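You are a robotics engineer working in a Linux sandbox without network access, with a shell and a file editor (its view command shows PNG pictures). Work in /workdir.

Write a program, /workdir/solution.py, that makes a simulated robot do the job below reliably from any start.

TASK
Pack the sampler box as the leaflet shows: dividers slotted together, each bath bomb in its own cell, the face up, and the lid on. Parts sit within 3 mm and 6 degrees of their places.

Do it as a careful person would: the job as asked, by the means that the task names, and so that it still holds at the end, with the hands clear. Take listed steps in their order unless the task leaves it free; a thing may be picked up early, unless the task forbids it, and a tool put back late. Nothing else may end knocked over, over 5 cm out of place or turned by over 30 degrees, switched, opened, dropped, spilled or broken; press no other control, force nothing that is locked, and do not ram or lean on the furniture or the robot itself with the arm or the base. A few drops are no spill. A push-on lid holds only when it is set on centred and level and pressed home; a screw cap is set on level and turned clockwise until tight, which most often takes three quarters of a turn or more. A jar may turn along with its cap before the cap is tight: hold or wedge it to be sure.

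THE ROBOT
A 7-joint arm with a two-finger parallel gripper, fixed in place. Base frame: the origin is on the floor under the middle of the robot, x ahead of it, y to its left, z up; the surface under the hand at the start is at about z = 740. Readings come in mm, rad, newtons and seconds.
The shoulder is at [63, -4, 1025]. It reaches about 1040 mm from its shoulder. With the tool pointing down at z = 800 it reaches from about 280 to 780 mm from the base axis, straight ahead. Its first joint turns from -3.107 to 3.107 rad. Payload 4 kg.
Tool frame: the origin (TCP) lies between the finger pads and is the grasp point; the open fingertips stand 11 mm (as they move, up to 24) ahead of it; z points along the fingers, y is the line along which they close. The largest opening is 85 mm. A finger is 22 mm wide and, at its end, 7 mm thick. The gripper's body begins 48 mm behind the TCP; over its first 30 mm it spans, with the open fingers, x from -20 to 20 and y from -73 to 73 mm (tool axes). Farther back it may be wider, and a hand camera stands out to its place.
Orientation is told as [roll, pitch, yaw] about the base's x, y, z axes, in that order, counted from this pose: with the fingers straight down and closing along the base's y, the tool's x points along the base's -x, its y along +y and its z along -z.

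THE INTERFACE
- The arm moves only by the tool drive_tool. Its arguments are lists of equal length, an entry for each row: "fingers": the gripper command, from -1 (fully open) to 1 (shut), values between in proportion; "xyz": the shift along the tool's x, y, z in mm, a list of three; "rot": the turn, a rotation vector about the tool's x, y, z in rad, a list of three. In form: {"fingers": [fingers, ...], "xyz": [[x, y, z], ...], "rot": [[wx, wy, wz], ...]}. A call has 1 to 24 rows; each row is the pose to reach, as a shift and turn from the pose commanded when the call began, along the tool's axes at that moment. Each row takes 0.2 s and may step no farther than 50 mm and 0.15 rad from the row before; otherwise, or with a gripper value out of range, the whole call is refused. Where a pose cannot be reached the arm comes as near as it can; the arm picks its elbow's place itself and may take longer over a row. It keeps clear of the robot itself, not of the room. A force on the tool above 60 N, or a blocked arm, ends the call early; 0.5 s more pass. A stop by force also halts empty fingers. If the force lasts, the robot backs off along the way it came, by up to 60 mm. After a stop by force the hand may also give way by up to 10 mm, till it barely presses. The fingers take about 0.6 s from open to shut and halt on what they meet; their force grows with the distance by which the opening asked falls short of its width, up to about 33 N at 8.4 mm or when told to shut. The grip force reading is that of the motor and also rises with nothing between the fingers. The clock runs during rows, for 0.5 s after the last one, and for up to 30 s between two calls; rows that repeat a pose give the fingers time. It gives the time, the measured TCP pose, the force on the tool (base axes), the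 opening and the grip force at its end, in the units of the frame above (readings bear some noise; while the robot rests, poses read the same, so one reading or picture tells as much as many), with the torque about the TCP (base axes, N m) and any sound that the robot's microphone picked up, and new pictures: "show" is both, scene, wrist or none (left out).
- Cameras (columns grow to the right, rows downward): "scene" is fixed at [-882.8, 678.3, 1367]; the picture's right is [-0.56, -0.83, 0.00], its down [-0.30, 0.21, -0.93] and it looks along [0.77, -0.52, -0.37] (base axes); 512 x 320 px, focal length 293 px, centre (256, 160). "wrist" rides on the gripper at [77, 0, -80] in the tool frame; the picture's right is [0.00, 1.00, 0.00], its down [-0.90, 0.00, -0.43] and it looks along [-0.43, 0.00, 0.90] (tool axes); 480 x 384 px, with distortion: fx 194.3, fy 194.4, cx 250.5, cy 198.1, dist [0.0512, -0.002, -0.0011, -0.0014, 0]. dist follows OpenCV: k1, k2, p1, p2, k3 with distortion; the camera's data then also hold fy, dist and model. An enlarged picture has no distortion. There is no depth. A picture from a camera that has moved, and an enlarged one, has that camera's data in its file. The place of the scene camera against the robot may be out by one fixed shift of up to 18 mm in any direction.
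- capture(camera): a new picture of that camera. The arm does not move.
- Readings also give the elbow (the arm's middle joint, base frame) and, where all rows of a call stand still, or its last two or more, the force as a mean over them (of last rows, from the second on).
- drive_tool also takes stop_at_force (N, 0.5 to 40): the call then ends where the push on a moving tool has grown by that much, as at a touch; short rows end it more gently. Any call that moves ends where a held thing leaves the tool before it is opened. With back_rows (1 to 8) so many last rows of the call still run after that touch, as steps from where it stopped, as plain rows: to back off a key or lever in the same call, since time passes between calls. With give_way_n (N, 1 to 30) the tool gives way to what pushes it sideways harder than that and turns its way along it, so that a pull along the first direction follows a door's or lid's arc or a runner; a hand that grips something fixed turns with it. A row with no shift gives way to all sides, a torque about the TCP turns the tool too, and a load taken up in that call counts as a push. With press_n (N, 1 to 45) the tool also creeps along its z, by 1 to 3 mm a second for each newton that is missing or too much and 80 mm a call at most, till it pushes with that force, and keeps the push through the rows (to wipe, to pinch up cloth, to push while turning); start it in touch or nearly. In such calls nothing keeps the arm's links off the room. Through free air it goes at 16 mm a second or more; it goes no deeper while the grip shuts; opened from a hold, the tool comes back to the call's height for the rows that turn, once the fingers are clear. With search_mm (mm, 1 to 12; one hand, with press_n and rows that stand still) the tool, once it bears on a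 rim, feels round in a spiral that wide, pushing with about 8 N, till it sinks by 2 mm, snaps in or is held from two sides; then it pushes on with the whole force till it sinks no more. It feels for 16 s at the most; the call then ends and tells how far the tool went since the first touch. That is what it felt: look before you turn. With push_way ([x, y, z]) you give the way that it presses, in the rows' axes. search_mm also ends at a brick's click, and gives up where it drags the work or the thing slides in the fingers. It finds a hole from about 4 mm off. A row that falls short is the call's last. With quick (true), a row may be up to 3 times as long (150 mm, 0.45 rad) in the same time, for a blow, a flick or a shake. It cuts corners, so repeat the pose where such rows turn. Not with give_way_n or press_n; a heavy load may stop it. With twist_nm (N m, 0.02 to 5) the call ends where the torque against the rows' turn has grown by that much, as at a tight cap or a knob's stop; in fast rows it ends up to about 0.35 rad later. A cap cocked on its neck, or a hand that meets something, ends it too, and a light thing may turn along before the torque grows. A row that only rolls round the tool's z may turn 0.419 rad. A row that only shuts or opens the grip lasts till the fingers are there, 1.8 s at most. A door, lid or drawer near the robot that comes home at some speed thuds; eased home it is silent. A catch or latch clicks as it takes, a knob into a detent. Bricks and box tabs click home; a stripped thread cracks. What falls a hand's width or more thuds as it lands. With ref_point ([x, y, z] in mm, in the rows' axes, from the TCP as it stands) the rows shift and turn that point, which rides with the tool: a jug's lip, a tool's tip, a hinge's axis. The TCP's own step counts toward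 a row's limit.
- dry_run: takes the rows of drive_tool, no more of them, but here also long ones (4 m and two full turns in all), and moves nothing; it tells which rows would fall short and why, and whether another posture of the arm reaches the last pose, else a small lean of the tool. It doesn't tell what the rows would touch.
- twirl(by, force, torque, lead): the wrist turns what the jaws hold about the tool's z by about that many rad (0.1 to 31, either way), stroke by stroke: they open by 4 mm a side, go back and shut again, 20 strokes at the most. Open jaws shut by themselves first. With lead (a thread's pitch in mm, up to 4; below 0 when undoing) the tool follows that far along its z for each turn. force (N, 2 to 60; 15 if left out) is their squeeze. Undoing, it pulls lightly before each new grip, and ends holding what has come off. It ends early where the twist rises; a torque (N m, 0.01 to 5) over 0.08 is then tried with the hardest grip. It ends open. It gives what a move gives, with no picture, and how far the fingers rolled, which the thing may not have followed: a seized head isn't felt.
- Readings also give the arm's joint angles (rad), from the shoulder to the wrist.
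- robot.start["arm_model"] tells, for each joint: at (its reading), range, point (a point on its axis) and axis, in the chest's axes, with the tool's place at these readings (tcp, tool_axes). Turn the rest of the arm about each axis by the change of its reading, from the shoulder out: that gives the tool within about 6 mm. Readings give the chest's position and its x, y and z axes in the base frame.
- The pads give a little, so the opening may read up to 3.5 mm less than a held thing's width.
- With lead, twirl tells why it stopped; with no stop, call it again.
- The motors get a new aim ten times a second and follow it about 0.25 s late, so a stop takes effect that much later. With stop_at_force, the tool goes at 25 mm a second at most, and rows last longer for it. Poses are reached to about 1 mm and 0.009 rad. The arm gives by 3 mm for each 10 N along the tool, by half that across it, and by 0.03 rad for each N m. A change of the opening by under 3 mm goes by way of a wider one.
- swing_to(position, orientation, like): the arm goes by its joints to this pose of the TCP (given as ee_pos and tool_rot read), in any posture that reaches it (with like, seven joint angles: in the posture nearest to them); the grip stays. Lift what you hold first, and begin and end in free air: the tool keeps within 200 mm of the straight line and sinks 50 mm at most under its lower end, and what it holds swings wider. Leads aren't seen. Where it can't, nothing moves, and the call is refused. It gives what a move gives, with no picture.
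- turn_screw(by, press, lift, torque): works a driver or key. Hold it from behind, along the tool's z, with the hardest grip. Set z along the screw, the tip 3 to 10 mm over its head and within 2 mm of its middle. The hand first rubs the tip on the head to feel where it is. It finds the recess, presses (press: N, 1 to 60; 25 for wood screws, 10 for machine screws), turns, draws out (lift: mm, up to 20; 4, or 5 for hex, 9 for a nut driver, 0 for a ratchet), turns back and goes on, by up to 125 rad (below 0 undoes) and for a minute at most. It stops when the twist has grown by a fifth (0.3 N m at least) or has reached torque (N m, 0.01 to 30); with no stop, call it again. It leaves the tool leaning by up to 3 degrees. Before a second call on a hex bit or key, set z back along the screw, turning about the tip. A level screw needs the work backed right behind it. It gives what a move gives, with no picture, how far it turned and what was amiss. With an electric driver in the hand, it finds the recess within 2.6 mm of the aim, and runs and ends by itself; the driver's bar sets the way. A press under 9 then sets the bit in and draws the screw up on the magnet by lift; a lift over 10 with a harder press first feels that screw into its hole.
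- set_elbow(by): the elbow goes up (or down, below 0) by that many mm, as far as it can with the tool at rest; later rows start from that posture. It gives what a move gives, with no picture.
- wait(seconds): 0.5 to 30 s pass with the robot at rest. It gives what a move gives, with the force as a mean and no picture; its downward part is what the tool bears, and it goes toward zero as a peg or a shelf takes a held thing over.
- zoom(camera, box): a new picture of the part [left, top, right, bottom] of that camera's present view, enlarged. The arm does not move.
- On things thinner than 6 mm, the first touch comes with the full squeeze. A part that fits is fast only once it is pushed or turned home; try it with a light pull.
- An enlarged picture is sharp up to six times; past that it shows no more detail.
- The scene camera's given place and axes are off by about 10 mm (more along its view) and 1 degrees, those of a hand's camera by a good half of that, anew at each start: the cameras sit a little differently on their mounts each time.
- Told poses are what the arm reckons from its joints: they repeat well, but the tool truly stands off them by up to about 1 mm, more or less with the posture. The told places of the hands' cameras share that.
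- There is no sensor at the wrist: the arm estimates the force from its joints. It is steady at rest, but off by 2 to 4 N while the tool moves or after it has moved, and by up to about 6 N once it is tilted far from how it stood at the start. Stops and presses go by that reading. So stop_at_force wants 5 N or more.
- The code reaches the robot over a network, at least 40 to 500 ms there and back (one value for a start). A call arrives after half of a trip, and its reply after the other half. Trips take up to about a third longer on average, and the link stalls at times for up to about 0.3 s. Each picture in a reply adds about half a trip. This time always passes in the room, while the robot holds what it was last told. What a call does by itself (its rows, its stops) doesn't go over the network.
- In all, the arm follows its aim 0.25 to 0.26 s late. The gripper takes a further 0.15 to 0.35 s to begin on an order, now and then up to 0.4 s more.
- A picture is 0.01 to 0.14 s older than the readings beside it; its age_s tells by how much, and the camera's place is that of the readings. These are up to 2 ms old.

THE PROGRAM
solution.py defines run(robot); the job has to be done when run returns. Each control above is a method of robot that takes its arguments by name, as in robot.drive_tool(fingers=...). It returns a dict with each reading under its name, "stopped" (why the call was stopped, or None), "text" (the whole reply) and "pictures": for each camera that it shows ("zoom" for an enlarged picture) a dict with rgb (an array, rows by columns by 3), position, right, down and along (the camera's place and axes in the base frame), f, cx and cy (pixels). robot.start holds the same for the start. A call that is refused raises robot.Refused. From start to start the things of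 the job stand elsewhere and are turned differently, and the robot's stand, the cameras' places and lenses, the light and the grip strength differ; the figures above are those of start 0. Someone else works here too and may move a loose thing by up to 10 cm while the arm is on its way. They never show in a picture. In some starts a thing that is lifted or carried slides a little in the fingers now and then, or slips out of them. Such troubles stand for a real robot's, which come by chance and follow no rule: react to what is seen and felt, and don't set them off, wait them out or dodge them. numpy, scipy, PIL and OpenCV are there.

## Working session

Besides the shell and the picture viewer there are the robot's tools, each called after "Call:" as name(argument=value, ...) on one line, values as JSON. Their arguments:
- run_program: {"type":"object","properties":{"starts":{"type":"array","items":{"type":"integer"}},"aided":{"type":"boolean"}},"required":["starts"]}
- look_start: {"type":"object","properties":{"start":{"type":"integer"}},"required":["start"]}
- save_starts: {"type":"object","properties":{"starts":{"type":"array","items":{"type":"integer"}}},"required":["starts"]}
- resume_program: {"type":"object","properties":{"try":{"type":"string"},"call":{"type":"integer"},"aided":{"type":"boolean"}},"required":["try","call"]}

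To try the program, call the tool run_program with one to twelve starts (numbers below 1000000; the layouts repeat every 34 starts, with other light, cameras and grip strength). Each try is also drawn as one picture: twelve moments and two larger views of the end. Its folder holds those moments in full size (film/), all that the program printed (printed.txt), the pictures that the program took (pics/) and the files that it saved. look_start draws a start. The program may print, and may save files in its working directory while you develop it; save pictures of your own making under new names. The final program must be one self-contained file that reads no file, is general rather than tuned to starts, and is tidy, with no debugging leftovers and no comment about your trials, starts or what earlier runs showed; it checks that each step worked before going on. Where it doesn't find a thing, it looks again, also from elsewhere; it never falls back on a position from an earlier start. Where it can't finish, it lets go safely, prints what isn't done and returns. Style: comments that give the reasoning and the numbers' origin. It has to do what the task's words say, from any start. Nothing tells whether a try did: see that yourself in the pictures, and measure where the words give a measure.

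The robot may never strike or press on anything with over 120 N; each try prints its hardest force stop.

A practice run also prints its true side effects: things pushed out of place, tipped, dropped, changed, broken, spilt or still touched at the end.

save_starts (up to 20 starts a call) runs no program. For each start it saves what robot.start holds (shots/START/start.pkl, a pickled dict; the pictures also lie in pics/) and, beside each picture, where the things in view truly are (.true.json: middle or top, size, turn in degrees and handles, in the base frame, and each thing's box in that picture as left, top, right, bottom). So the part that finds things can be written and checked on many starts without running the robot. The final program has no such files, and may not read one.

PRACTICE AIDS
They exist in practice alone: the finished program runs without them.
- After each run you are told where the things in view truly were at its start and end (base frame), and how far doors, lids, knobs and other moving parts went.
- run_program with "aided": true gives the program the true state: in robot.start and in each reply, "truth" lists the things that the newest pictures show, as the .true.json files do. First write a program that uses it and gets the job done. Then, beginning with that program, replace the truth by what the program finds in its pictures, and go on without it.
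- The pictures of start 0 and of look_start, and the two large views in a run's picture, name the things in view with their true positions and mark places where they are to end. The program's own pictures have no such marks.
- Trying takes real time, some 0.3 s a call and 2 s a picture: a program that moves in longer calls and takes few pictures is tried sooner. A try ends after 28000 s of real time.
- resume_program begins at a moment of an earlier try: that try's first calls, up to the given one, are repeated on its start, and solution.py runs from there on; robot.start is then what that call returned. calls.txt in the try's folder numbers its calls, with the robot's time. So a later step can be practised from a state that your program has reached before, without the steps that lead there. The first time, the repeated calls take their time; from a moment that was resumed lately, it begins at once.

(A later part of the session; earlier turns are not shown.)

```bash
cd /workdir; dev/mk.sh "" dev/x13.py; cat dev/hook.py; diff src/a_shapes.py src_v6/a_shapes.py; diff src/b_vision.py src_v6/b_vision.py; diff src/c_arm.py src_v6/c_arm.py
```

```text
2114 solution.py


# ======== dev hook ========
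import pickle, time as _time, traceback, builtins
_LOG=[]
def print(*a): _LOG.append(' '.join(str(x) for x in a))
def _show(pose): return '(%.1f %.1f %.1f|%.1f t%.1f)'%(*pose[:3,3],np.degrees(yaw_of(pose)),np.degrees(tilt_of(pose)))
class _Rec:
    def __init__(s,r):
        s._r=r; s.start=r.start; s.Refused=r.Refused; s.n=0; s.log=[('start',{},r.start)]; s.truth=r.start.get('truth',[]); s.clock=0; s.box=None
    def __getattr__(s,name):
        def call(**kw):
            s.n+=1
            r=getattr(s._r,name)(**kw); s.log.append((name,kw,r)); s.clock=r.get('clock',s.clock)
            if r.get('pictures'): s.truth=r.get('truth',[])
            snd=[(k,v) for k,v in r.items() if 'sound' in k or 'hear' in k or 'reach' in k]
            if name!='set_elbow' and (r.get('stopped') or snd): print('      [%d] %s'%(s.n,(r.get('stopped') or '')[:60]),snd or '',r.get('ee_pos'),r.get('force'),r.get('finger_gap'))
            return r
        return call
_R=None
_NAMES={'box':'sampler box','lid':'sampler lid','face':'mini face bath bomb','leaflet':'sampler leaflet'}
def _true(k,pose):
    n=_NAMES.get(k.name.split()[0],'card divider' if 'divider' in k.name else 'mini bath bomb')
    T=[t for t in _R.truth if t['name']==n]
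    if not T: return ''
    c=apply(pose,UP*{'sampler box':23,'sampler lid':21.5,'card divider':14,'mini bath bomb':18}.get(n,10.5)); t=min(T,key=lambda t:norm(c-t['centre']))
    return 'err %s yaw %s tilt %s'%((c-t['centre']).round(1),t.get('yaw'),t.get('tilt'))
_fit=fit
def fit(pictures,k,pose,doubt,*a,**kw):
    p,sh=_fit(pictures,k,pose,doubt,*a,**kw)
    if VERBOSE: print('    [%d] %s fit %s %s moved %s share %.2f %s'%(_R.n,traceback.extract_stack()[-2].name,k.name,_show(p),(inv(pose)@p)[:3,3].round(1),sh,_true(k,p)))
    return p,sh
def _wrap(cls,name,after):
    f=getattr(cls,name)
    def g(s,*a,**k):
        r=f(s,*a,**k); after(s,r,*a); return r
    setattr(cls,name,g)
def _hand(T): return '(%.0f %.0f %.0f h%.0f p%.0f r%.0f)'%(*T[:3,3],*np.degrees(Rotation.from_matrix(T[:3,:3]*[1,-1,-1]).as_euler('ZYX')*[1,-1,1]))
_wrap(Packer,'get_bearings',lambda s,r:print('bearings t=%.0f mount'%_R.clock,s.eyes.mount[:3,3].round(1),'box',_show(s.box.pose),'leaflet',s.leaflet and _show(s.leaflet.pose),[(t.kind.name[:4],round(t.score,2),*t.place[:2].round().astype(int).tolist()) for t in s.loose]))
_wrap(Packer,'pick',lambda s,r,*a:print('  [%d] picked'%_R.n,'' if r else 'DETOUR',s.held.kind.name,_hand(s.arm.pose),'gap',s.arm.gap,'q3 %.2f'%s.arm.reply['joint angles'][2]))
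def _mb(s,r,*a):
    if r:
        o=getattr(_R,'box',None); _R.box=s.box.pose
        if o is not None and apart(o,s.box.pose)[0]>1.2: print('  box moved',(inv(o)@s.box.pose)[:2,3].round(1),round(np.degrees(yaw_of(inv(o)@s.box.pose)),1))
_wrap(Packer,'measure_box',_mb)
_wrap(Packer,'press',lambda s,r,*a:print('  pressed %.1f'%r))
_wrap(Packer,'pack',lambda s,r,*a:print('[%d] t=%.0f PACKED'%(_R.n,_R.clock),a[0].kind.name))

def _error(s,r,spot,pose):
    off=inv(s.box.pose@spot.pose)@pose
    print('  off',spot.kind.name,np.round(spot.place[:2]/CELL).astype(int),off[:3,3].round(1),'yaw %.1f'%np.degrees(wrap(yaw_of(off),np.pi)),'E%.2f'%r,_true(spot.kind,s.box.pose@spot.pose))
_wrap(Packer,'error',_error)
_wrap(Packer,'nudge',lambda s,r,*a:EXPERIMENT or print('  [%d] nudged'%_R.n,_hand(inv(s.box.pose)@s.arm.pose),'gap',s.arm.gap))
_wrap(Packer,'look_over_contents',lambda s,r:print('  [%d] contents'%_R.n,r))
_fb=find_belt
def find_belt(pic,m):
    r=_fb(pic,m); print('    [%d] belt fit %.2f'%(_R.n,r[0]),r[1].round(2),_true(ROUND['pink'],frame(m-17*UP))); return r
_wrap(Packer,'find_roll',lambda s,r,t,*a:t.roll.any() and print('  [%d] ROLL'%_R.n,np.degrees(t.roll).round(),_true(t.kind,t.pose)))
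_ft=find_top
def find_top(*a):
    r=_ft(*a); print('    [%d] top fit %.2f tilt %.0f'%(_R.n,r[0],np.degrees(np.arccos(min(r[1][2],1))))); return r
_lg=Packer.let_go
def _let_go(s,*o):
    h=inv(s.box.pose)@s.arm.pose; t=h@s.held.pose
    print('  [%d] let go'%_R.n,_hand(h),'part',_show(t),'gap',s.arm.gap); return _lg(s,*o)
Packer.let_go=_let_go
import io
_KINDS=[BOX,EMPTY_BOX,LEAFLET,TEAL,GOLD,FACE,LID,*ROUND.values(),*sum(STEPS,[]),PRESS,*globals().get("FALLEN",{}).values()]
class _P(pickle.Pickler):
    def persistent_id(s,o):
        if o is _R: return -1
        if o is _R.Refused: return -2
        if o is Mishap: return -3
        for i,k in enumerate(_KINDS):
            if o is k: return i
class _U(pickle.Unpickler):
    def persistent_load(s,i): return [_R,_R.Refused,Mishap][-1-i] if i<0 else _KINDS[i]
    def find_class(s,m,n): return globals()[n] if n in ('Packer','Arm','Eyes','Thing','Picture') else super().find_class(m,n)
_STATES={}
def _save(p):
    import sys,types
    m=sys.modules.setdefault(Packer.__module__,types.ModuleType(Packer.__module__))
    for c in (Packer,Arm,Eyes,Thing,Picture): setattr(m,c.__name__,c)
    b=io.BytesIO(); _P(b).dump(p); _STATES[_R.n]=b.getvalue()
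def _before(cls,name):
    f=getattr(cls,name)
    def g(s,*a,**k):
        _save(s); return f(s,*a,**k)
    setattr(cls,name,g)
_before(Packer,'pack'); _before(Packer,'put')
_wrap(Packer,'get_bearings',lambda s,r:_save(s))
RESUME=None; EXPERIMENT=None; VERBOSE=True
_run=run
def run(robot):
    global _R
    _R=_Rec(robot); t0=_time.process_time()
    try:
        if RESUME or EXPERIMENT:
            if RESUME:
                import glob
                S=pickle.load(open(sorted(glob.glob('/workdir/runs/%s*'%RESUME[0]),key=len)[0]+'/states.pkl','rb'))
                p=_U(io.BytesIO(S[RESUME[1]])).load(); _R.n=RESUME[1]; _R.log*=RESUME[1]+1
            else:
                p=Packer(_R); p.get_bearings()
            (EXPERIMENT or Packer.finish)(p)
        else: _run(_R)
    except Exception: print(traceback.format_exc()[-1500:])
    print('calls',_R.n,'pictures',sum(1 for l in _R.log if l[2].get('pictures')),'clock',_R.clock,'cpu %.0f'%(_time.process_time()-t0))
    open('log.txt','w').write('\n'.join(_LOG)+'\n')
    if not EXPERIMENT: builtins.print('nudges',sum(' nudged ' in l for l in _LOG),'detours',sum('DETOUR' in l for l in _LOG),'rolls',sum('ROLL' in l for l in _LOG),'final',' '.join([l.split(' E')[1][:4] for l in _LOG if l.startswith('  off')][-10:]))
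    builtins.print("\n".join([l[:170] for l in _LOG if (EXPERIMENT and " fit " not in l and "stopped in" not in l) or not l.startswith((" ","[","bearings"))][-(70 if EXPERIMENT else 6):]))
    for l in _R.log:
        for p in (l[2].get('pictures') or {}).values():
            if l[0]!='start' : p['rgb']=cv2.imencode('.png',p['rgb'])[1]
    pickle.dump(_R.log,open('log.pkl','wb')); pickle.dump(_STATES,open('states.pkl','wb'))
293,303d292
< def fallen(colour, slots):
<     """A divider that lies about flat, counted from its middle.  slots: the heights at which it has them."""
<     along = np.linspace(-70, 70, 13)
<     return kind(
<         colour + ' divider', least=0.6, rest=(15, 15), yaws=every(2, 180),
<         marks=[(colour, grid(along, [-9, 9], [0]), 1), (colour, grid(along, [-25, 25], [0]), -1),
<                (colour, grid([-105, 105], [-9, 9], [0]), -0.3)],
<         slots=grid([-CELL / 2, CELL / 2], [0], slots), headings=every(180), leans=rad(grid(range(0, 26, 5), [0])),
<         hold=(0, 0), width=DIVIDER, opening=35, squeeze=22)
< 
< 
313d301
< FALLEN = {'teal divider': fallen('teal', range(17, 26)), 'gold divider': fallen('gold', range(3, 12))}
245,257d244
< def fit_fallen(picture, its_kind, pose):
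<     """The pose of a divider that has fallen over, and the fit's share.  Its length tells how high it lies."""
<     ray, middle = picture.eye - pose[:3, 3], frame(DIVIDER / 2 * UP)
<     starts = [shifted(pose, ray * height / ray[2]) @ frame(turn=(roll, 0, 0)) @ inv(middle)
<               for height, roll in grid([-10, 0, 15, 30], rad([70, 110]))]
<     pose, share = max((fit([picture], its_kind, start, (10, 10, 10, 0.3, 0.05, 0.05), (7, 4, 2.5, 1.5, 1.5))
<                        for start in starts), key=lambda result: result[1])
<     # The slots tell which edge is the upper one.
<     poses = pose, pose @ middle @ frame(turn=(np.pi, 0, 0)) @ inv(middle)
<     slots = np.array([apply(p, FALLEN[its_kind.name].slots) for p in poses])
<     return poses[np.nan_to_num(picture.read(its_kind.colour, slots), nan=1).sum(1).argmin()], share
< 
< 
```

Call:
run_program(starts=[0,1,2,3,4,5,6,7], aided=true)

```text
start 0: the program ran to its end; ended at 437 s after 235 calls; force stops 0; side effects: none; picture: runs/056_start0/film.png
truly, at the start (base frame, mm): sampler box middle [495.0, 247.0, 763.0], turned -1.0 degrees; card divider middle [584.0, -64.0, 758.0], turned -46.0 degrees; card divider middle [608.0, -41.0, 758.0], turned -46.0 degrees; card divider middle [632.0, -18.0, 758.0], turned -46.0 degrees; card divider middle [655.0, 5.0, 758.0], turned -46.0 degrees; mini bath bomb middle [107.0, 500.0, 758.0], turned -79.0 degrees; mini bath bomb middle [237.0, 346.0, 762.0], turned -17.0 degrees; mini bath bomb middle [359.0, 479.0, 762.0], turned 35.0 degrees; mini bath bomb middle [368.0, 124.0, 758.0], turned 49.0 degrees; mini face bath bomb middle [378.0, 657.0, 751.0], turned -132.0 degrees; mini bath bomb middle [122.0, 312.0, 758.0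], turned -73.0 degrees; mini bath bomb middle [322.0, 175.0, 758.0], turned -37.0 degrees; mini bath bomb middle [279.0, 287.0, 762.0], turned -164.0 degrees; mini bath bomb middle [148.0, 409.0, 762.0], turned 75.0 degrees; sampler lid middle [744.0, 90.0, 765.0], turned -46.0 degrees; bath bomb pan middle [296.0, 416.0, 745.0], turned -45.0 degrees
truly, at the end (base frame, mm): sampler box middle [490.0, 238.0, 763.0], turned -3.0 degrees; card divider middle [491.0, 267.0, 758.0], turned -3.0 degrees; card divider middle [488.0, 210.0, 758.0], turned -3.0 degrees; card divider middle [518.0, 237.0, 758.0], turned 87.0 degrees; card divider middle [644.0, -6.0, 755.0], turned -46.0 degrees; mini bath bomb middle [107.0, 500.0, 758.0], turned -79.0 degrees; mini bath bomb middle [237.0, 346.0, 762.0], turned -17.0 degrees; mini bath bomb middle [359.0, 479.0, 762.0], turned 35.0 degrees; mini bath bomb middle [368.0, 124.0, 758.0], turned 49.0 degrees; mini face bath bomb middle [378.0, 657.0, 751.0], turned -132.0 degrees; mini bath bomb middle [122.0, 312.0, 758.0], turned -73.0 degrees; mini bath bomb middle [322.0, 175.0, 758.0], turned -37.0 degrees; mini bath bomb middle [279.0, 287.0, 762.0], turned -164.0 degrees; mini bath bomb middle [148.0, 409.0, 762.0], turned 75.0 degrees; sampler lid middle [742.0, 88.0, 765.0], turned -46.0 degrees; divider pan middle [688.0, 37.0, 747.0], turned -46.0 degrees
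packed 3
getting the bearings: the box is not where it was seen
DROPPED teal divider -3.2 [74]
teal divider: it slipped out of the fingers
DROPPED gold divider -2.5 [147]
gold divider: it slipped out of the fingers
FALLEN [160] 0.65 err [-11.6  10.8  -2. ] z 755 yaw -46.1/-46.0 tilt 103/90
gold divider: it has fallen over where the hand finds no room
FALLEN [173] 0.72 err [-10.4   9.7   4.4] z 755 yaw -46.1/-46.0 tilt 108/90
gold divider: it has fallen over where the hand finds no room
FALLEN [190] 0.12 err [-31.1  -1.5  -7.4] z 758 yaw -41.5/-3.0 tilt 37/0
FALLEN [195] 0.14 err [-42.7  28.   -7.6] z 758 yaw 8.5/-3.0 tilt 106/0
FALLEN [199] 0.17 err [-31.7 -10.2 -22.5] z 758 yaw -32.5/-3.0 tilt 40/0
FALLEN [203] 0.16 err [-24.6   5.8  -0.4] z 758 yaw 42.1/-3.0 tilt 143/0
FALLEN [220] 0.17 err [-43.3  -2.7  11. ] z 758 yaw -32.9/-3.0 tilt 30/0
FALLEN [224] 0.13 err [-50.7  16.3   8.1] z 758 yaw 7.0/-3.0 tilt 84/0
FALLEN [232] 0.12 err [-40.6  22.  -18.6] z 758 yaw 7.9/-3.0 tilt 41/0
gold divider: it was not found
nudges 0 detours 0 rolls 0 final 0.29 0.13 0.10





calls 235 pictures 82 clock 436.8 cpu 48

start 1: the program ran to its end; ended at 201 s after 99 calls; force stops 0; side effects: none; picture: runs/056_start1/film.png
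truly, at the start (base frame, mm): sampler box middle [548.0, 206.0, 763.0], turned 112.0 degrees; card divider middle [663.0, -66.0, 758.0], turned -45.0 degrees; card divider middle [686.0, -42.0, 758.0], turned -45.0 degrees; card divider middle [709.0, -19.0, 758.0], turned -45.0 degrees; card divider middle [733.0, 4.0, 758.0], turned -45.0 degrees; mini bath bomb middle [472.0, 438.0, 762.0], turned 122.0 degrees; mini bath bomb middle [238.0, 546.0, 758.0], turned -61.0 degrees; mini bath bomb middle [373.0, 402.0, 762.0], turned 54.0 degrees; mini bath bomb middle [368.0, 171.0, 758.0], turned -129.0 degrees; mini face bath bomb middle [438.0, 515.0, 755.0], turned -17.0 degrees; mini bath bomb middle [407.0, 327.0, 762.0], turned 104.0 degrees; mini bath bomb middle [140.0, 483.0, 758.0], turned 144.0 degrees; mini bath bomb middle [673.0, 309.0, 758.0], turned -153.0 degrees; mini bath bomb middle [432.0, 639.0, 758.0], turned 137.0 degrees; sampler lid middle [820.0, 91.0, 765.0], turned -45.0 degrees
truly, at the end (base frame, mm): sampler box middle [548.0, 206.0, 763.0], turned 112.0 degrees; card divider middle [655.0, -73.0, 755.0], turned -44.0 degrees; card divider middle [688.0, -41.0, 758.0], turned -45.0 degrees; card divider middle [711.0, -17.0, 758.0], turned -45.0 degrees; card divider middle [734.0, 6.0, 758.0], turned -45.0 degrees; mini bath bomb middle [472.0, 438.0, 762.0], turned 122.0 degrees; mini bath bomb middle [238.0, 546.0, 758.0], turned -61.0 degrees; mini bath bomb middle [373.0, 402.0, 762.0], turned 54.0 degrees; mini bath bomb middle [368.0, 171.0, 758.0], turned -129.0 degrees; mini face bath bomb middle [438.0, 515.0, 755.0], turned -17.0 degrees; mini bath bomb middle [407.0, 327.0, 762.0], turned 104.0 degrees; mini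 bath bomb middle [140.0, 483.0, 758.0], turned 144.0 degrees; mini bath bomb middle [673.0, 309.0, 758.0], turned -153.0 degrees; mini bath bomb middle [432.0, 639.0, 758.0], turned 137.0 degrees; sampler lid middle [821.0, 93.0, 765.0], turned -45.0 degrees; divider pan middle [768.0, 40.0, 747.0], turned -45.0 degrees
packed 0
DROPPED teal divider -1.9 [43]
teal divider: it slipped out of the fingers
FALLEN [56] 0.74 err [-5.5  8.4 -1.4] z 755 yaw -43.9/-44.0 tilt 80/100
teal divider: it has fallen over where the hand finds no room
FALLEN [63] 0.71 err [-14.2  16.7   4.5] z 755 yaw -43.9/-44.0 tilt 70/100
teal divider: it has fallen over where the hand finds no room
FALLEN [80] 0.89 err [ 4.6 -2.1 15.6] z 755 yaw -43.9/-44.0 tilt 61/100
DRAGGED [84]
FALLEN [86] 0.74 err [ 6.9 -4.1 14.8] z 755 yaw -43.9/-44.0 tilt 115/100
DRAGGED [92]
FALLEN [94] 0.74 err [ 8.1 -7.2 32. ] z 755 yaw -43.9/-44.0 tilt 51/100
teal divider: it has fallen over, and the fingers missed its edges
nudges 0 detours 0 rolls 0 final 





calls 99 pictures 33 clock 201.3 cpu 29

start 2: the program ran to its end; ended at 166 s after 70 calls; force stops 0; side effects: none; picture: runs/056_start2/film.png
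truly, at the start (base frame, mm): sampler box middle [588.0, 300.0, 763.0], turned 140.0 degrees; card divider middle [617.0, -35.0, 758.0], turned -47.0 degrees; card divider middle [641.0, -12.0, 758.0], turned -47.0 degrees; card divider middle [665.0, 10.0, 758.0], turned -47.0 degrees; card divider middle [689.0, 33.0, 758.0], turned -47.0 degrees; mini bath bomb middle [547.0, 594.0, 758.0], turned 156.0 degrees; mini bath bomb middle [454.0, 477.0, 762.0], turned -131.0 degrees; mini face bath bomb middle [264.0, 525.0, 755.0], turned -104.0 degrees; mini bath bomb middle [108.0, 441.0, 758.0], turned -101.0 degrees; mini bath bomb middle [346.0, 463.0, 762.0], turned 64.0 degrees; mini bath bomb middle [397.0, 404.0, 762.0], turned -157.0 degrees; mini bath bomb middle [360.0, 256.0, 758.0], turned 64.0 degrees; sampler lid middle [778.0, 117.0, 765.0], turned -47.0 degrees; bath bomb pan middle [332.0, 452.0, 745.0], turned -45.0 degrees
truly, at the end (base frame, mm): sampler box middle [588.0, 300.0, 763.0], turned 140.0 degrees; card divider middle [607.0, -44.0, 755.0], turned -47.0 degrees; card divider middle [641.0, -12.0, 758.0], turned -47.0 degrees; card divider middle [665.0, 10.0, 758.0], turned -47.0 degrees; card divider middle [689.0, 33.0, 758.0], turned -47.0 degrees; mini bath bomb middle [389.0, 185.0, 758.0], turned -133.0 degrees; mini bath bomb middle [452.0, 151.0, 758.0], turned -150.0 degrees; sampler lid middle [778.0, 117.0, 765.0], turned -47.0 degrees; divider pan middle [724.0, 66.0, 747.0], turned -47.0 degrees
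packed 0
DROPPED teal divider -1.9 [40]
teal divider: it slipped out of the fingers
FALLEN [45] 0.75 err [-8.1 10.  -1. ] z 755 yaw -46.8/-47.0 tilt 102/100
teal divider: it has fallen over where the hand finds no room
FALLEN [48] 0.96 err [ 0.2  0.6 -1.2] z 755 yaw -46.8/-47.0 tilt 101/100
teal divider: it has fallen over where the hand finds no room
FALLEN [65] 0.82 err [ 7.4 -8.4 30. ] z 755 yaw -46.8/-47.0 tilt 129/100
teal divider: it has fallen over, and the fingers missed its edges
nudges 0 detours 0 rolls 0 final 





calls 70 pictures 25 clock 165.6 cpu 22

start 3: the program ran to its end; ended at 337 s after 163 calls; force stops 0; side effects: none; picture: runs/056_start3/film.png
truly, at the start (base frame, mm): sampler box middle [442.0, 326.0, 763.0], turned -70.0 degrees; card divider middle [500.0, 13.0, 758.0], turned -50.0 degrees; card divider middle [525.0, 34.0, 758.0], turned -50.0 degrees; card divider middle [550.0, 56.0, 758.0], turned -50.0 degrees; card divider middle [575.0, 77.0, 758.0], turned -50.0 degrees; mini bath bomb middle [337.0, 194.0, 758.0], turned -45.0 degrees; mini bath bomb middle [238.0, 513.0, 762.0], turned 27.0 degrees; mini bath bomb middle [139.0, 332.0, 758.0], turned -22.0 degrees; mini bath bomb middle [167.0, 552.0, 762.0], turned -126.0 degrees; mini face bath bomb middle [255.0, 624.0, 755.0], turned 57.0 degrees; mini bath bomb middle [138.0, 642.0, 758.0], turned 134.0 degrees; mini bath bomb middle [287.0, 255.0, 758.0], turned -170.0 degrees; mini bath bomb middle [180.0, 466.0, 762.0], turned 76.0 degrees; mini bath bomb middle [84.0, 394.0, 758.0], turned 92.0 degrees; sampler lid middle [669.0, 156.0, 765.0], turned -50.0 degrees; bath bomb pan middle [226.0, 487.0, 745.0], turned -45.0 degrees
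truly, at the end (base frame, mm): sampler box middle [442.0, 325.0, 763.0], turned -69.0 degrees; card divider middle [561.0, 65.0, 755.0], turned -50.0 degrees; card divider middle [576.0, 77.0, 758.0], turned -50.0 degrees; sampler lid middle [670.0, 157.0, 765.0], turned -50.0 degrees; divider pan middle [613.0, 108.0, 747.0], turned -50.0 degrees
solution.py:1562: RuntimeWarning: invalid value encountered in arccos
  cost = self.space(opening, thing).cost(shifted(hands, 3 * UP), [25 * UP]) + 20 * np.arccos(-hands[:, 2, 2])
packed 2
DROPPED teal divider -3.5 [40]
teal divider: it slipped out of the fingers
FALLEN [68] 0.61 err [40.9 24.1  1.4] z 758 yaw -49.5/-50.0 tilt 75/0
teal divider: the hand finds no room for it
DROPPED gold divider 2.5 [102]
gold divider: it slipped out of the fingers
FALLEN [108] 0.59 err [-7.8 11.3 -0.5] z 755 yaw -49.2/-50.0 tilt 74/90
FALLEN [120] 0.82 err [ -3.6 -18.9  47.9] z 758 yaw -49.4/-50.0 tilt 84/0
gold divider: it has fallen over, and the fingers missed its edges
FALLEN [145] 0.62 err [-5.2  7.6 -1.8] z 755 yaw -49.2/-50.0 tilt 77/90
gold divider: it has fallen over where the hand finds no room
FALLEN [162] 0.90 err [ 0.4  1.1 -0.1] z 755 yaw -49.2/-50.0 tilt 80/90
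gold divider: it has fallen over where the hand finds no room
nudges 0 detours 0 rolls 0 final 0.28 0.27





calls 163 pictures 49 clock 337.1 cpu 30

start 4: the program ran to its end; ended at 270 s after 132 calls; force stops 0; side effects: none; picture: runs/056_start4/film.png
truly, at the start (base frame, mm): sampler box middle [665.0, 374.0, 763.0], turned -121.0 degrees; card divider middle [698.0, 29.0, 758.0], turned -42.0 degrees; card divider middle [720.0, 53.0, 758.0], turned -42.0 degrees; card divider middle [742.0, 78.0, 758.0], turned -42.0 degrees; card divider middle [764.0, 102.0, 758.0], turned -42.0 degrees; mini bath bomb middle [578.0, 163.0, 758.0], turned 129.0 degrees; mini bath bomb middle [376.0, 310.0, 758.0], turned -86.0 degrees; mini bath bomb middle [518.0, 724.0, 758.0], turned -154.0 degrees; mini bath bomb middle [184.0, 548.0, 758.0], turned 26.0 degrees; mini face bath bomb middle [487.0, 571.0, 755.0], turned -161.0 degrees; mini bath bomb middle [431.0, 531.0, 762.0], turned 120.0 degrees; mini bath bomb middle [411.0, 405.0, 762.0], turned 107.0 degrees; mini bath bomb middle [460.0, 324.0, 758.0], turned -141.0 degrees; mini bath bomb middle [500.0, 256.0, 758.0], turned -44.0 degrees; sampler lid middle [847.0, 194.0, 765.0], turned -42.0 degrees; bath bomb pan middle [402.0, 523.0, 745.0], turned -45.0 degrees
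truly, at the end (base frame, mm): sampler box middle [668.0, 373.0, 763.0], turned -122.0 degrees; card divider middle [644.0, 388.0, 758.0], turned 58.0 degrees; card divider middle [692.0, 358.0, 758.0], turned 58.0 degrees; card divider middle [683.0, 398.0, 758.0], turned -31.0 degrees; card divider middle [653.0, 349.0, 758.0], turned -32.0 degrees; mini bath bomb middle [578.0, 163.0, 758.0], turned 129.0 degrees; mini bath bomb middle [376.0, 310.0, 758.0], turned -86.0 degrees; mini bath bomb middle [518.0, 724.0, 758.0], turned -154.0 degrees; mini bath bomb middle [184.0, 548.0, 758.0], turned 26.0 degrees; mini face bath bomb middle [487.0, 571.0, 755.0], turned -161.0 degrees; mini bath bomb middle [431.0, 531.0, 762.0], turned 120.0 degrees; mini bath bomb middle [411.0, 405.0, 762.0], turned 107.0 degrees; mini bath bomb middle [460.0, 324.0, 758.0], turned -141.0 degrees; mini bath bomb middle [500.0, 256.0, 758.0], turned -44.0 degrees; sampler lid middle [847.0, 194.0, 765.0], turned -42.0 degrees; sampler leaflet middle [843.0, 540.0, 873.0], turned -47.0 degrees
packed 4
DROPPED gold divider -3.2 [80]
gold divider: it slipped out of the fingers
DROPPED gold divider 2.9 [111]
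gold divider: it slipped out of the fingers
nudges 0 detours 0 rolls 0 final 0.19 0.24 0.20 0.21





calls 132 pictures 39 clock 269.1 cpu 17

start 5: the program ran to its end; ended at 160 s after 75 calls; force stops 0; side effects: none; picture: runs/056_start5/film.png
truly, at the start (base frame, mm): sampler box middle [438.0, 228.0, 763.0], turned 46.0 degrees; card divider middle [614.0, -31.0, 758.0], turned -40.0 degrees; card divider middle [635.0, -6.0, 758.0], turned -40.0 degrees; card divider middle [656.0, 19.0, 758.0], turned -40.0 degrees; card divider middle [677.0, 45.0, 758.0], turned -40.0 degrees; mini bath bomb middle [470.0, 404.0, 758.0], turned 98.0 degrees; mini bath bomb middle [486.0, 631.0, 758.0], turned -14.0 degrees; mini bath bomb middle [541.0, 440.0, 758.0], turned 144.0 degrees; mini bath bomb middle [301.0, 272.0, 758.0], turned 143.0 degrees; mini face bath bomb middle [179.0, 365.0, 751.0], turned -13.0 degrees; mini bath bomb middle [165.0, 641.0, 758.0], turned 24.0 degrees; mini bath bomb middle [80.0, 590.0, 758.0], turned -113.0 degrees; mini bath bomb middle [591.0, 395.0, 758.0], turned 52.0 degrees; mini bath bomb middle [243.0, 409.0, 762.0], turned 144.0 degrees; sampler lid middle [755.0, 140.0, 765.0], turned -40.0 degrees; divider pan middle [707.0, 82.0, 747.0], turned -40.0 degrees
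truly, at the end (base frame, mm): sampler box middle [438.0, 228.0, 763.0], turned 46.0 degrees; card divider middle [622.0, -21.0, 755.0], turned -40.0 degrees; card divider middle [635.0, -6.0, 758.0], turned -40.0 degrees; card divider middle [656.0, 20.0, 758.0], turned -40.0 degrees; card divider middle [677.0, 45.0, 758.0], turned -40.0 degrees; mini bath bomb middle [470.0, 404.0, 758.0], turned 98.0 degrees; mini bath bomb middle [486.0, 631.0, 758.0], turned -14.0 degrees; mini bath bomb middle [541.0, 440.0, 758.0], turned 144.0 degrees; mini bath bomb middle [301.0, 272.0, 758.0], turned 143.0 degrees; mini face bath bomb middle [179.0, 365.0, 751.0], turned -13.0 degrees; mini bath bomb middle [165.0, 641.0, 758.0], turned 24.0 degrees; mini bath bomb middle [80.0, 590.0, 758.0], turned -113.0 degrees; mini bath bomb middle [591.0, 395.0, 758.0], turned 52.0 degrees; mini bath bomb middle [243.0, 409.0, 762.0], turned 144.0 degrees; sampler lid middle [755.0, 140.0, 765.0], turned -40.0 degrees; divider pan middle [707.0, 82.0, 747.0], turned -40.0 degrees
packed 0
DROPPED teal divider 2.3 [42]
teal divider: it slipped out of the fingers
FALLEN [46] 0.77 err [-28.4   4.1  50.5] z 758 yaw -39.7/-40.0 tilt 86/0
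teal divider: it has fallen over, and the fingers missed its edges
FALLEN [53] 0.65 err [-20.5  18.5   7.6] z 755 yaw -39.7/-40.0 tilt 100/90
teal divider: it has fallen over where the hand finds no room
FALLEN [74] 0.97 err [ 0.4  0.5 -0.4] z 755 yaw -39.7/-40.0 tilt 91/90
teal divider: it has fallen over where the hand finds no room
nudges 0 detours 0 rolls 0 final 





calls 75 pictures 27 clock 159.4 cpu 23

start 6: the program ran to its end; ended at 205 s after 90 calls; force stops 0; side effects: none; picture: runs/056_start6/film.png
truly, at the start (base frame, mm): sampler box middle [562.0, 211.0, 763.0], turned -48.0 degrees; card divider middle [649.0, -63.0, 758.0], turned -44.0 degrees; card divider middle [672.0, -39.0, 758.0], turned -44.0 degrees; card divider middle [695.0, -16.0, 758.0], turned -44.0 degrees; card divider middle [719.0, 8.0, 758.0], turned -44.0 degrees; mini bath bomb middle [689.0, 275.0, 758.0], turned -106.0 degrees; mini bath bomb middle [344.0, 441.0, 762.0], turned 81.0 degrees; mini bath bomb middle [421.0, 486.0, 762.0], turned -118.0 degrees; mini bath bomb middle [474.0, 84.0, 758.0], turned -27.0 degrees; mini face bath bomb middle [580.0, 404.0, 751.0], turned 139.0 degrees; mini bath bomb middle [471.0, 401.0, 762.0], turned 133.0 degrees; mini bath bomb middle [375.0, 197.0, 758.0], turned 22.0 degrees; mini bath bomb middle [394.0, 365.0, 762.0], turned 178.0 degrees; sampler lid middle [805.0, 96.0, 765.0], turned -44.0 degrees; bath bomb pan middle [364.0, 442.0, 745.0], turned -50.0 degrees
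truly, at the end (base frame, mm): sampler box middle [563.0, 211.0, 763.0], turned -49.0 degrees; card divider middle [682.0, -29.0, 755.0], turned -45.0 degrees; card divider middle [696.0, -15.0, 758.0], turned -44.0 degrees; card divider middle [719.0, 9.0, 758.0], turned -44.0 degrees; mini bath bomb middle [474.0, 84.0, 758.0], turned -27.0 degrees; sampler lid middle [805.0, 96.0, 765.0], turned -44.0 degrees; divider pan middle [753.0, 43.0, 747.0], turned -44.0 degrees; round mould plunger middle [757.0, 181.0, 546.0], turned -45.0 degrees
packed 1
DROPPED teal divider 2.4 [62]
teal divider: it slipped out of the fingers
FALLEN [66] 0.73 err [-11.3  13.2  35.2] z 755 yaw -44.8/-45.0 tilt 53/90
teal divider: it has fallen over, and the fingers missed its edges
FALLEN [73] 0.72 err [-12.4  13.8   1.9] z 755 yaw -44.8/-45.0 tilt 74/90
teal divider: it has fallen over where the hand finds no room
FALLEN [89] 0.97 err [1.4 0.5 0.3] z 755 yaw -44.8/-45.0 tilt 93/90
teal divider: it has fallen over where the hand finds no room
nudges 0 detours 0 rolls 0 final 0.10





calls 90 pictures 30 clock 204.4 cpu 24

start 7: the program ran to its end; ended at 166 s after 76 calls; force stops 0; side effects: none; picture: runs/056_start7/film.png
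truly, at the start (base frame, mm): sampler box middle [609.0, 346.0, 763.0], turned -170.0 degrees; card divider middle [658.0, 3.0, 758.0], turned -46.0 degrees; card divider middle [682.0, 26.0, 758.0], turned -46.0 degrees; card divider middle [705.0, 49.0, 758.0], turned -46.0 degrees; card divider middle [729.0, 72.0, 758.0], turned -46.0 degrees; mini bath bomb middle [245.0, 468.0, 762.0], turned -43.0 degrees; mini bath bomb middle [319.0, 532.0, 762.0], turned 114.0 degrees; mini bath bomb middle [378.0, 573.0, 762.0], turned 169.0 degrees; mini bath bomb middle [472.0, 611.0, 758.0], turned -174.0 degrees; mini face bath bomb middle [345.0, 358.0, 755.0], turned 71.0 degrees; mini bath bomb middle [325.0, 281.0, 758.0], turned 31.0 degrees; mini bath bomb middle [489.0, 233.0, 758.0], turned -112.0 degrees; mini bath bomb middle [414.0, 516.0, 762.0], turned -153.0 degrees; mini bath bomb middle [245.0, 659.0, 758.0], turned -35.0 degrees; sampler lid middle [817.0, 157.0, 765.0], turned -46.0 degrees; divider pan middle [763.0, 105.0, 747.0], turned -46.0 degrees
truly, at the end (base frame, mm): sampler box middle [609.0, 346.0, 763.0], turned -170.0 degrees; card divider middle [648.0, -7.0, 755.0], turned -46.0 degrees; card divider middle [682.0, 26.0, 758.0], turned -46.0 degrees; card divider middle [705.0, 49.0, 758.0], turned -46.0 degrees; card divider middle [729.0, 72.0, 758.0], turned -46.0 degrees; mini bath bomb middle [245.0, 468.0, 762.0], turned -43.0 degrees; mini bath bomb middle [319.0, 532.0, 762.0], turned 114.0 degrees; mini bath bomb middle [378.0, 573.0, 762.0], turned 169.0 degrees; mini bath bomb middle [472.0, 611.0, 758.0], turned -174.0 degrees; mini face bath bomb middle [345.0, 358.0, 755.0], turned 71.0 degrees; mini bath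 bomb middle [325.0, 281.0, 758.0], turned 31.0 degrees; mini bath bomb middle [489.0, 233.0, 758.0], turned -112.0 degrees; mini bath bomb middle [414.0, 516.0, 762.0], turned -153.0 degrees; mini bath bomb middle [245.0, 659.0, 758.0], turned -35.0 degrees; sampler lid middle [817.0, 157.0, 765.0], turned -46.0 degrees; divider pan middle [763.0, 105.0, 747.0], turned -46.0 degrees
solution.py:1562: RuntimeWarning: invalid value encountered in arccos
  cost = self.space(opening, thing).cost(shifted(hands, 3 * UP), [25 * UP]) + 20 * np.arccos(-hands[:, 2, 2])
packed 0
DROPPED teal divider -1.3 [41]
teal divider: it slipped out of the fingers
FALLEN [45] 0.74 err [-6.8  7.2  5.2] z 755 yaw -45.6/-46.0 tilt 106/100
teal divider: it has fallen over where the hand finds no room
FALLEN [48] 0.74 err [-10.5  11.   -1.4] z 755 yaw -45.6/-46.0 tilt 76/100
teal divider: it has fallen over where the hand finds no room
FALLEN [65] 0.97 err [-0.3  0.6 -0.4] z 755 yaw -45.6/-46.0 tilt 103/100
DRAGGED [71]
FALLEN [75] 0.74 err [-10.4  11.1   0. ] z 755 yaw -45.6/-46.0 tilt 106/100
teal divider: it has fallen over where the hand finds no room
nudges 0 detours 0 rolls 0 final 





calls 76 pictures 26 clock 165.8 cpu 19
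```

```bash
cd /workdir; cat dev/lib.py; sed -n 255,330p src/a_shapes.py
```

```text
import sys,pickle,glob,os,time
src=''.join(open(f).read() for f in sorted(glob.glob('/workdir/src/[a-e]_*.py')))
exec(compile(src,'/tmp/joined.py','exec')); open('/tmp/joined.py','w').write(src)
def told_hand(last):
    T=frame(last['ee_pos']); T[:3,:3]=Rotation.from_euler('xyz',last['tool_rot']).as_matrix()*[-1,1,-1]; return T
_s=pickle.load(open('/workdir/shots/5/start.pkl','rb')); SEAT=inv(told_hand(_s))@camera_pose(_s['pictures']['wrist'])
def oldpic(eyes,d,n,gap=85):
    v=pickle.load(open(f'/workdir/runs/{d}/{n}.pkl','rb')); p=Picture(eyes,v['pic'],camera_pose(v['pic'])@inv(SEAT),gap); p.truth=v['last'].get('truth',[]); return p
def draw(p,things=(),scale=2,mask=True,edges=True,pts=None):
    im=p.data['rgb'][:,:,::-1].copy()
    if mask: im[p.fingers()]=(im[p.fingers()]*.7+[60,0,0]).astype(np.uint8)
    im=cv2.resize(im,None,fx=scale,fy=scale,interpolation=cv2.INTER_CUBIC)
    def dot(P,c):
        for q in (p.pixels(P)+.5)*scale-.5: cv2.circle(im,tuple(int(round(v*16)) for v in q),16,c,-1,cv2.LINE_AA,4)
    for k,pose in things:
        for e in k.edges: dot(apply(pose,e[1]),(0,0,255))
        if k.hull is not None: dot(outline(p,apply(pose,k.hull))[0],(0,0,255))
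        if k is LEAFLET:
            for T,h,r in k.solids: dot(apply(pose@T,grid([-1,-.5,0,.5,1],[-1,1],[-1,1])*h),(255,0,0))
    if pts is not None: dot(pts,(0,255,0))
    return im
def sheet(ims,cols,name='m'):
    h=max(i.shape[0] for i in ims); w=max(i.shape[1] for i in ims)
    ims=[cv2.copyMakeBorder(i,0,h-i.shape[0],0,w-i.shape[1],0) for i in ims]
    while len(ims)%cols: ims.append(np.zeros_like(ims[0]))
    cv2.imwrite(f'/workdir/pics/{name}.png',np.vstack([np.hstack(ims[i:i+cols]) for i in range(0,len(ims),cols)]))
def show(pose): return '(%.1f %.1f %.1f | %.1f tilt %.1f)'%(*pose[:3,3],np.degrees(yaw_of(pose)),np.degrees(tilt_of(pose)))
def loadlog(d):
    L=pickle.load(open(f'/workdir/runs/{d}/log.pkl','rb'))
    for l in [l for l in L if l[0]!='start']:
        for p in (l[2].get('pictures') or {}).values(): p['rgb']=cv2.imdecode(p['rgb'],1)
    return L
def logpic(L,n,eyes):
    last=[l[2] for l in L[:n+1] if 'ee_pos' in l[2]][-1]; r=L[n][2]
    p=Picture(eyes,list(r['pictures'].values())[-1],told_pose(last),last['finger_gap']); p.truth=r.get('truth',[]); return p
import io
def state(d,n,**kw):
    class R: pass
    K=[BOX,EMPTY_BOX,LEAFLET,TEAL,GOLD,FACE,LID,*ROUND.values(),*sum(STEPS,[]),PRESS,*globals().get("FALLEN",{}).values()]
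    class U(pickle.Unpickler):
        def persistent_load(s,i): return None if i<0 else K[i]
        def find_class(s,m,n): return globals()[n] if n in ('Packer','Arm','Eyes','Thing','Picture') else super().find_class(m,n)
    S=pickle.load(open(f'/workdir/runs/{d}/states.pkl','rb')); k=max(i for i in S if i<=n)
    return U(io.BytesIO(S[k])).load()
    The fingers pinch it flat, so the hand can only lean in the card's own plane.
    """
    along = np.linspace(-70, 70, 13)
    return kind(
        colour + ' divider', colour=colour, least=0.18, rest=(FLOOR, 0.5), yaws=every(2, 180),
        marks=[(colour, grid(along, [0], [25]), 0.7),
               (colour, grid(along, [-16, 16], [25]), -1),
               (colour, grid([-80, -77, 77, 80], [0], [25]), 0.3),
               (colour, grid([-92, -89, -86, 86, 89, 92], [0], [25]), -0.4)],
        hull=np.vstack([grid([-x, x], [-1.5, 1.5], [z])
                        for x, z in ((81, 0), (83, 2), (83, 24), (80.5, DIVIDER))]),
        solids=[block((0, 0, 14), (83, 1.5, 14))],
        balls=grid(np.linspace(-76, 76, 9), [0], [7, 21], [7]),
        symmetry=np.pi, headings=every(180), leans=rad(grid(range(-15, 36, 5), [0])),
        hold=(14, 0), width=3, opening=18, squeeze=0, release=14,
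        play=(3, 0.7, 1.5, 0.005, 0.01, 0.01), lift=36, entry=46)


def round_bomb(colour):
    """A ball of radius 19 on a small flat; a belt of radius 20 runs round its middle, 17 up.

    Belt and fingers together are too wide for a cell, so it is held by the fingertips
    3.5 above its middle (from 6 on it pops out), and let go just over the floor.
    """
    return kind(
        colour + ' bath bomb', colour=colour, least=0.45, rest=(2, 3), yaws=[0.0],
        marks=[(colour, ring(13.5, 18, 12), 1), (colour, ring(30, 18, 16), -1)],
        hull=np.vstack([ring(19 * np.cos(a), 17 + 19 * np.sin(a), 36) for a in rad(np.arange(-60, 81, 10))]
                       + [ring(19.9, z, 36) for z in (15.5, 18.5)]),
        solids=[block((0, 0, 17), (0, 0, 0), 20)], balls=np.array([[0, 0, 19, 19.0]]),
        symmetry=rad(15), headings=every(15),
        leans=rad(np.vstack([grid(range(-15, 16, 5), range(-15, 16, 5)),
                             grid(range(22, 65, 6), [-15, 0, 15])])),
        hold=(17, 3.5), width=35.2, opening=48, squeeze=27, release=36,
        play=(3, 0.5, 0.3, FIXED, FIXED, FIXED), lift=15, entry=44,
        drops=np.arange(3, 15), dome=(17, 19), spreads=(15, 18, 21, 25, 28), bite=0.5)


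def fallen(colour, slots):
    """A divider that lies about flat, counted from its middle.  slots: the heights at which it has them."""
    along = np.linspace(-70, 70, 13)
    return kind(
        colour + ' divider', least=0.6, rest=(15, 15), yaws=every(2, 180),
        marks=[(colour, grid(along, [-9, 9], [0]), 1), (colour, grid(along, [-25, 25], [0]), -1),
               (colour, grid([-105, 105], [-9, 9], [0]), -0.3)],
        slots=grid([-CELL / 2, CELL / 2], [0], slots), headings=every(180), leans=rad(grid(range(0, 26, 5), [0])),
        hold=(0, 0), width=DIVIDER, opening=35, squeeze=22)


TAPER = 0.85  # where it is held, a round bath bomb narrows by this much for each mm further up


def rolling(turn):
    """The motion that turns a round bath bomb about its middle by a rotation vector."""
    return frame(17 * UP, turn) @ frame(-17 * UP)


TEAL, GOLD = divider('teal'), divider('gold')
FALLEN = {'teal divider': fallen('teal', range(17, 26)), 'gold divider': fallen('gold', range(3, 12))}
ROUND = {colour: round_bomb(colour) for colour in ('pink', 'blue', 'green', 'purple')}

# The face: a straight band of radius 21 and height 10 under a dome that ends at 21.  Only the
# band gives a hold, and band and fingers are wider than a cell: it is let go over the dividers.
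FACE = kind(
    'face bath bomb', colour='gold', least=0.4, rest=(2, 3), yaws=[0.0],
    marks=[('gold', ring(16, 12, 12), 1), ('gold', ring(30, 10, 16), -1)],
    hull=np.vstack([ring(r, z, 36) for r, z in
                    ((21, 0), (21, 10), (18, 14.5), (14, 18), (8, 20.3), (2, 21))]),
    solids=[block((0, 0, 5), (5, 5, 0), 16)], balls=np.array([[0, 0, 16, 16.0]]),
    symmetry=np.pi, skew=25, headings=every(15),
    leans=rad(np.vstack([grid(range(-18, 43, 6), [0])])),
    hold=(4.5, 0), width=41, opening=54, squeeze=31, release=47,
    play=(2, 0.5, 1.5, FIXED, FIXED, FIXED), lift=15, entry=20,
    drops=np.arange(20, 36), dome=(-4.5, 26), spreads=(25, 29), bite=2)
# Points on the two lenses of its glasses, which lie along its x.
LENSES = np.vstack([ring(r, 18, 4 * r) + [x, 3.8, 0] for r in (2, 4, 6) for x in (-9.3, 9.3)])
```

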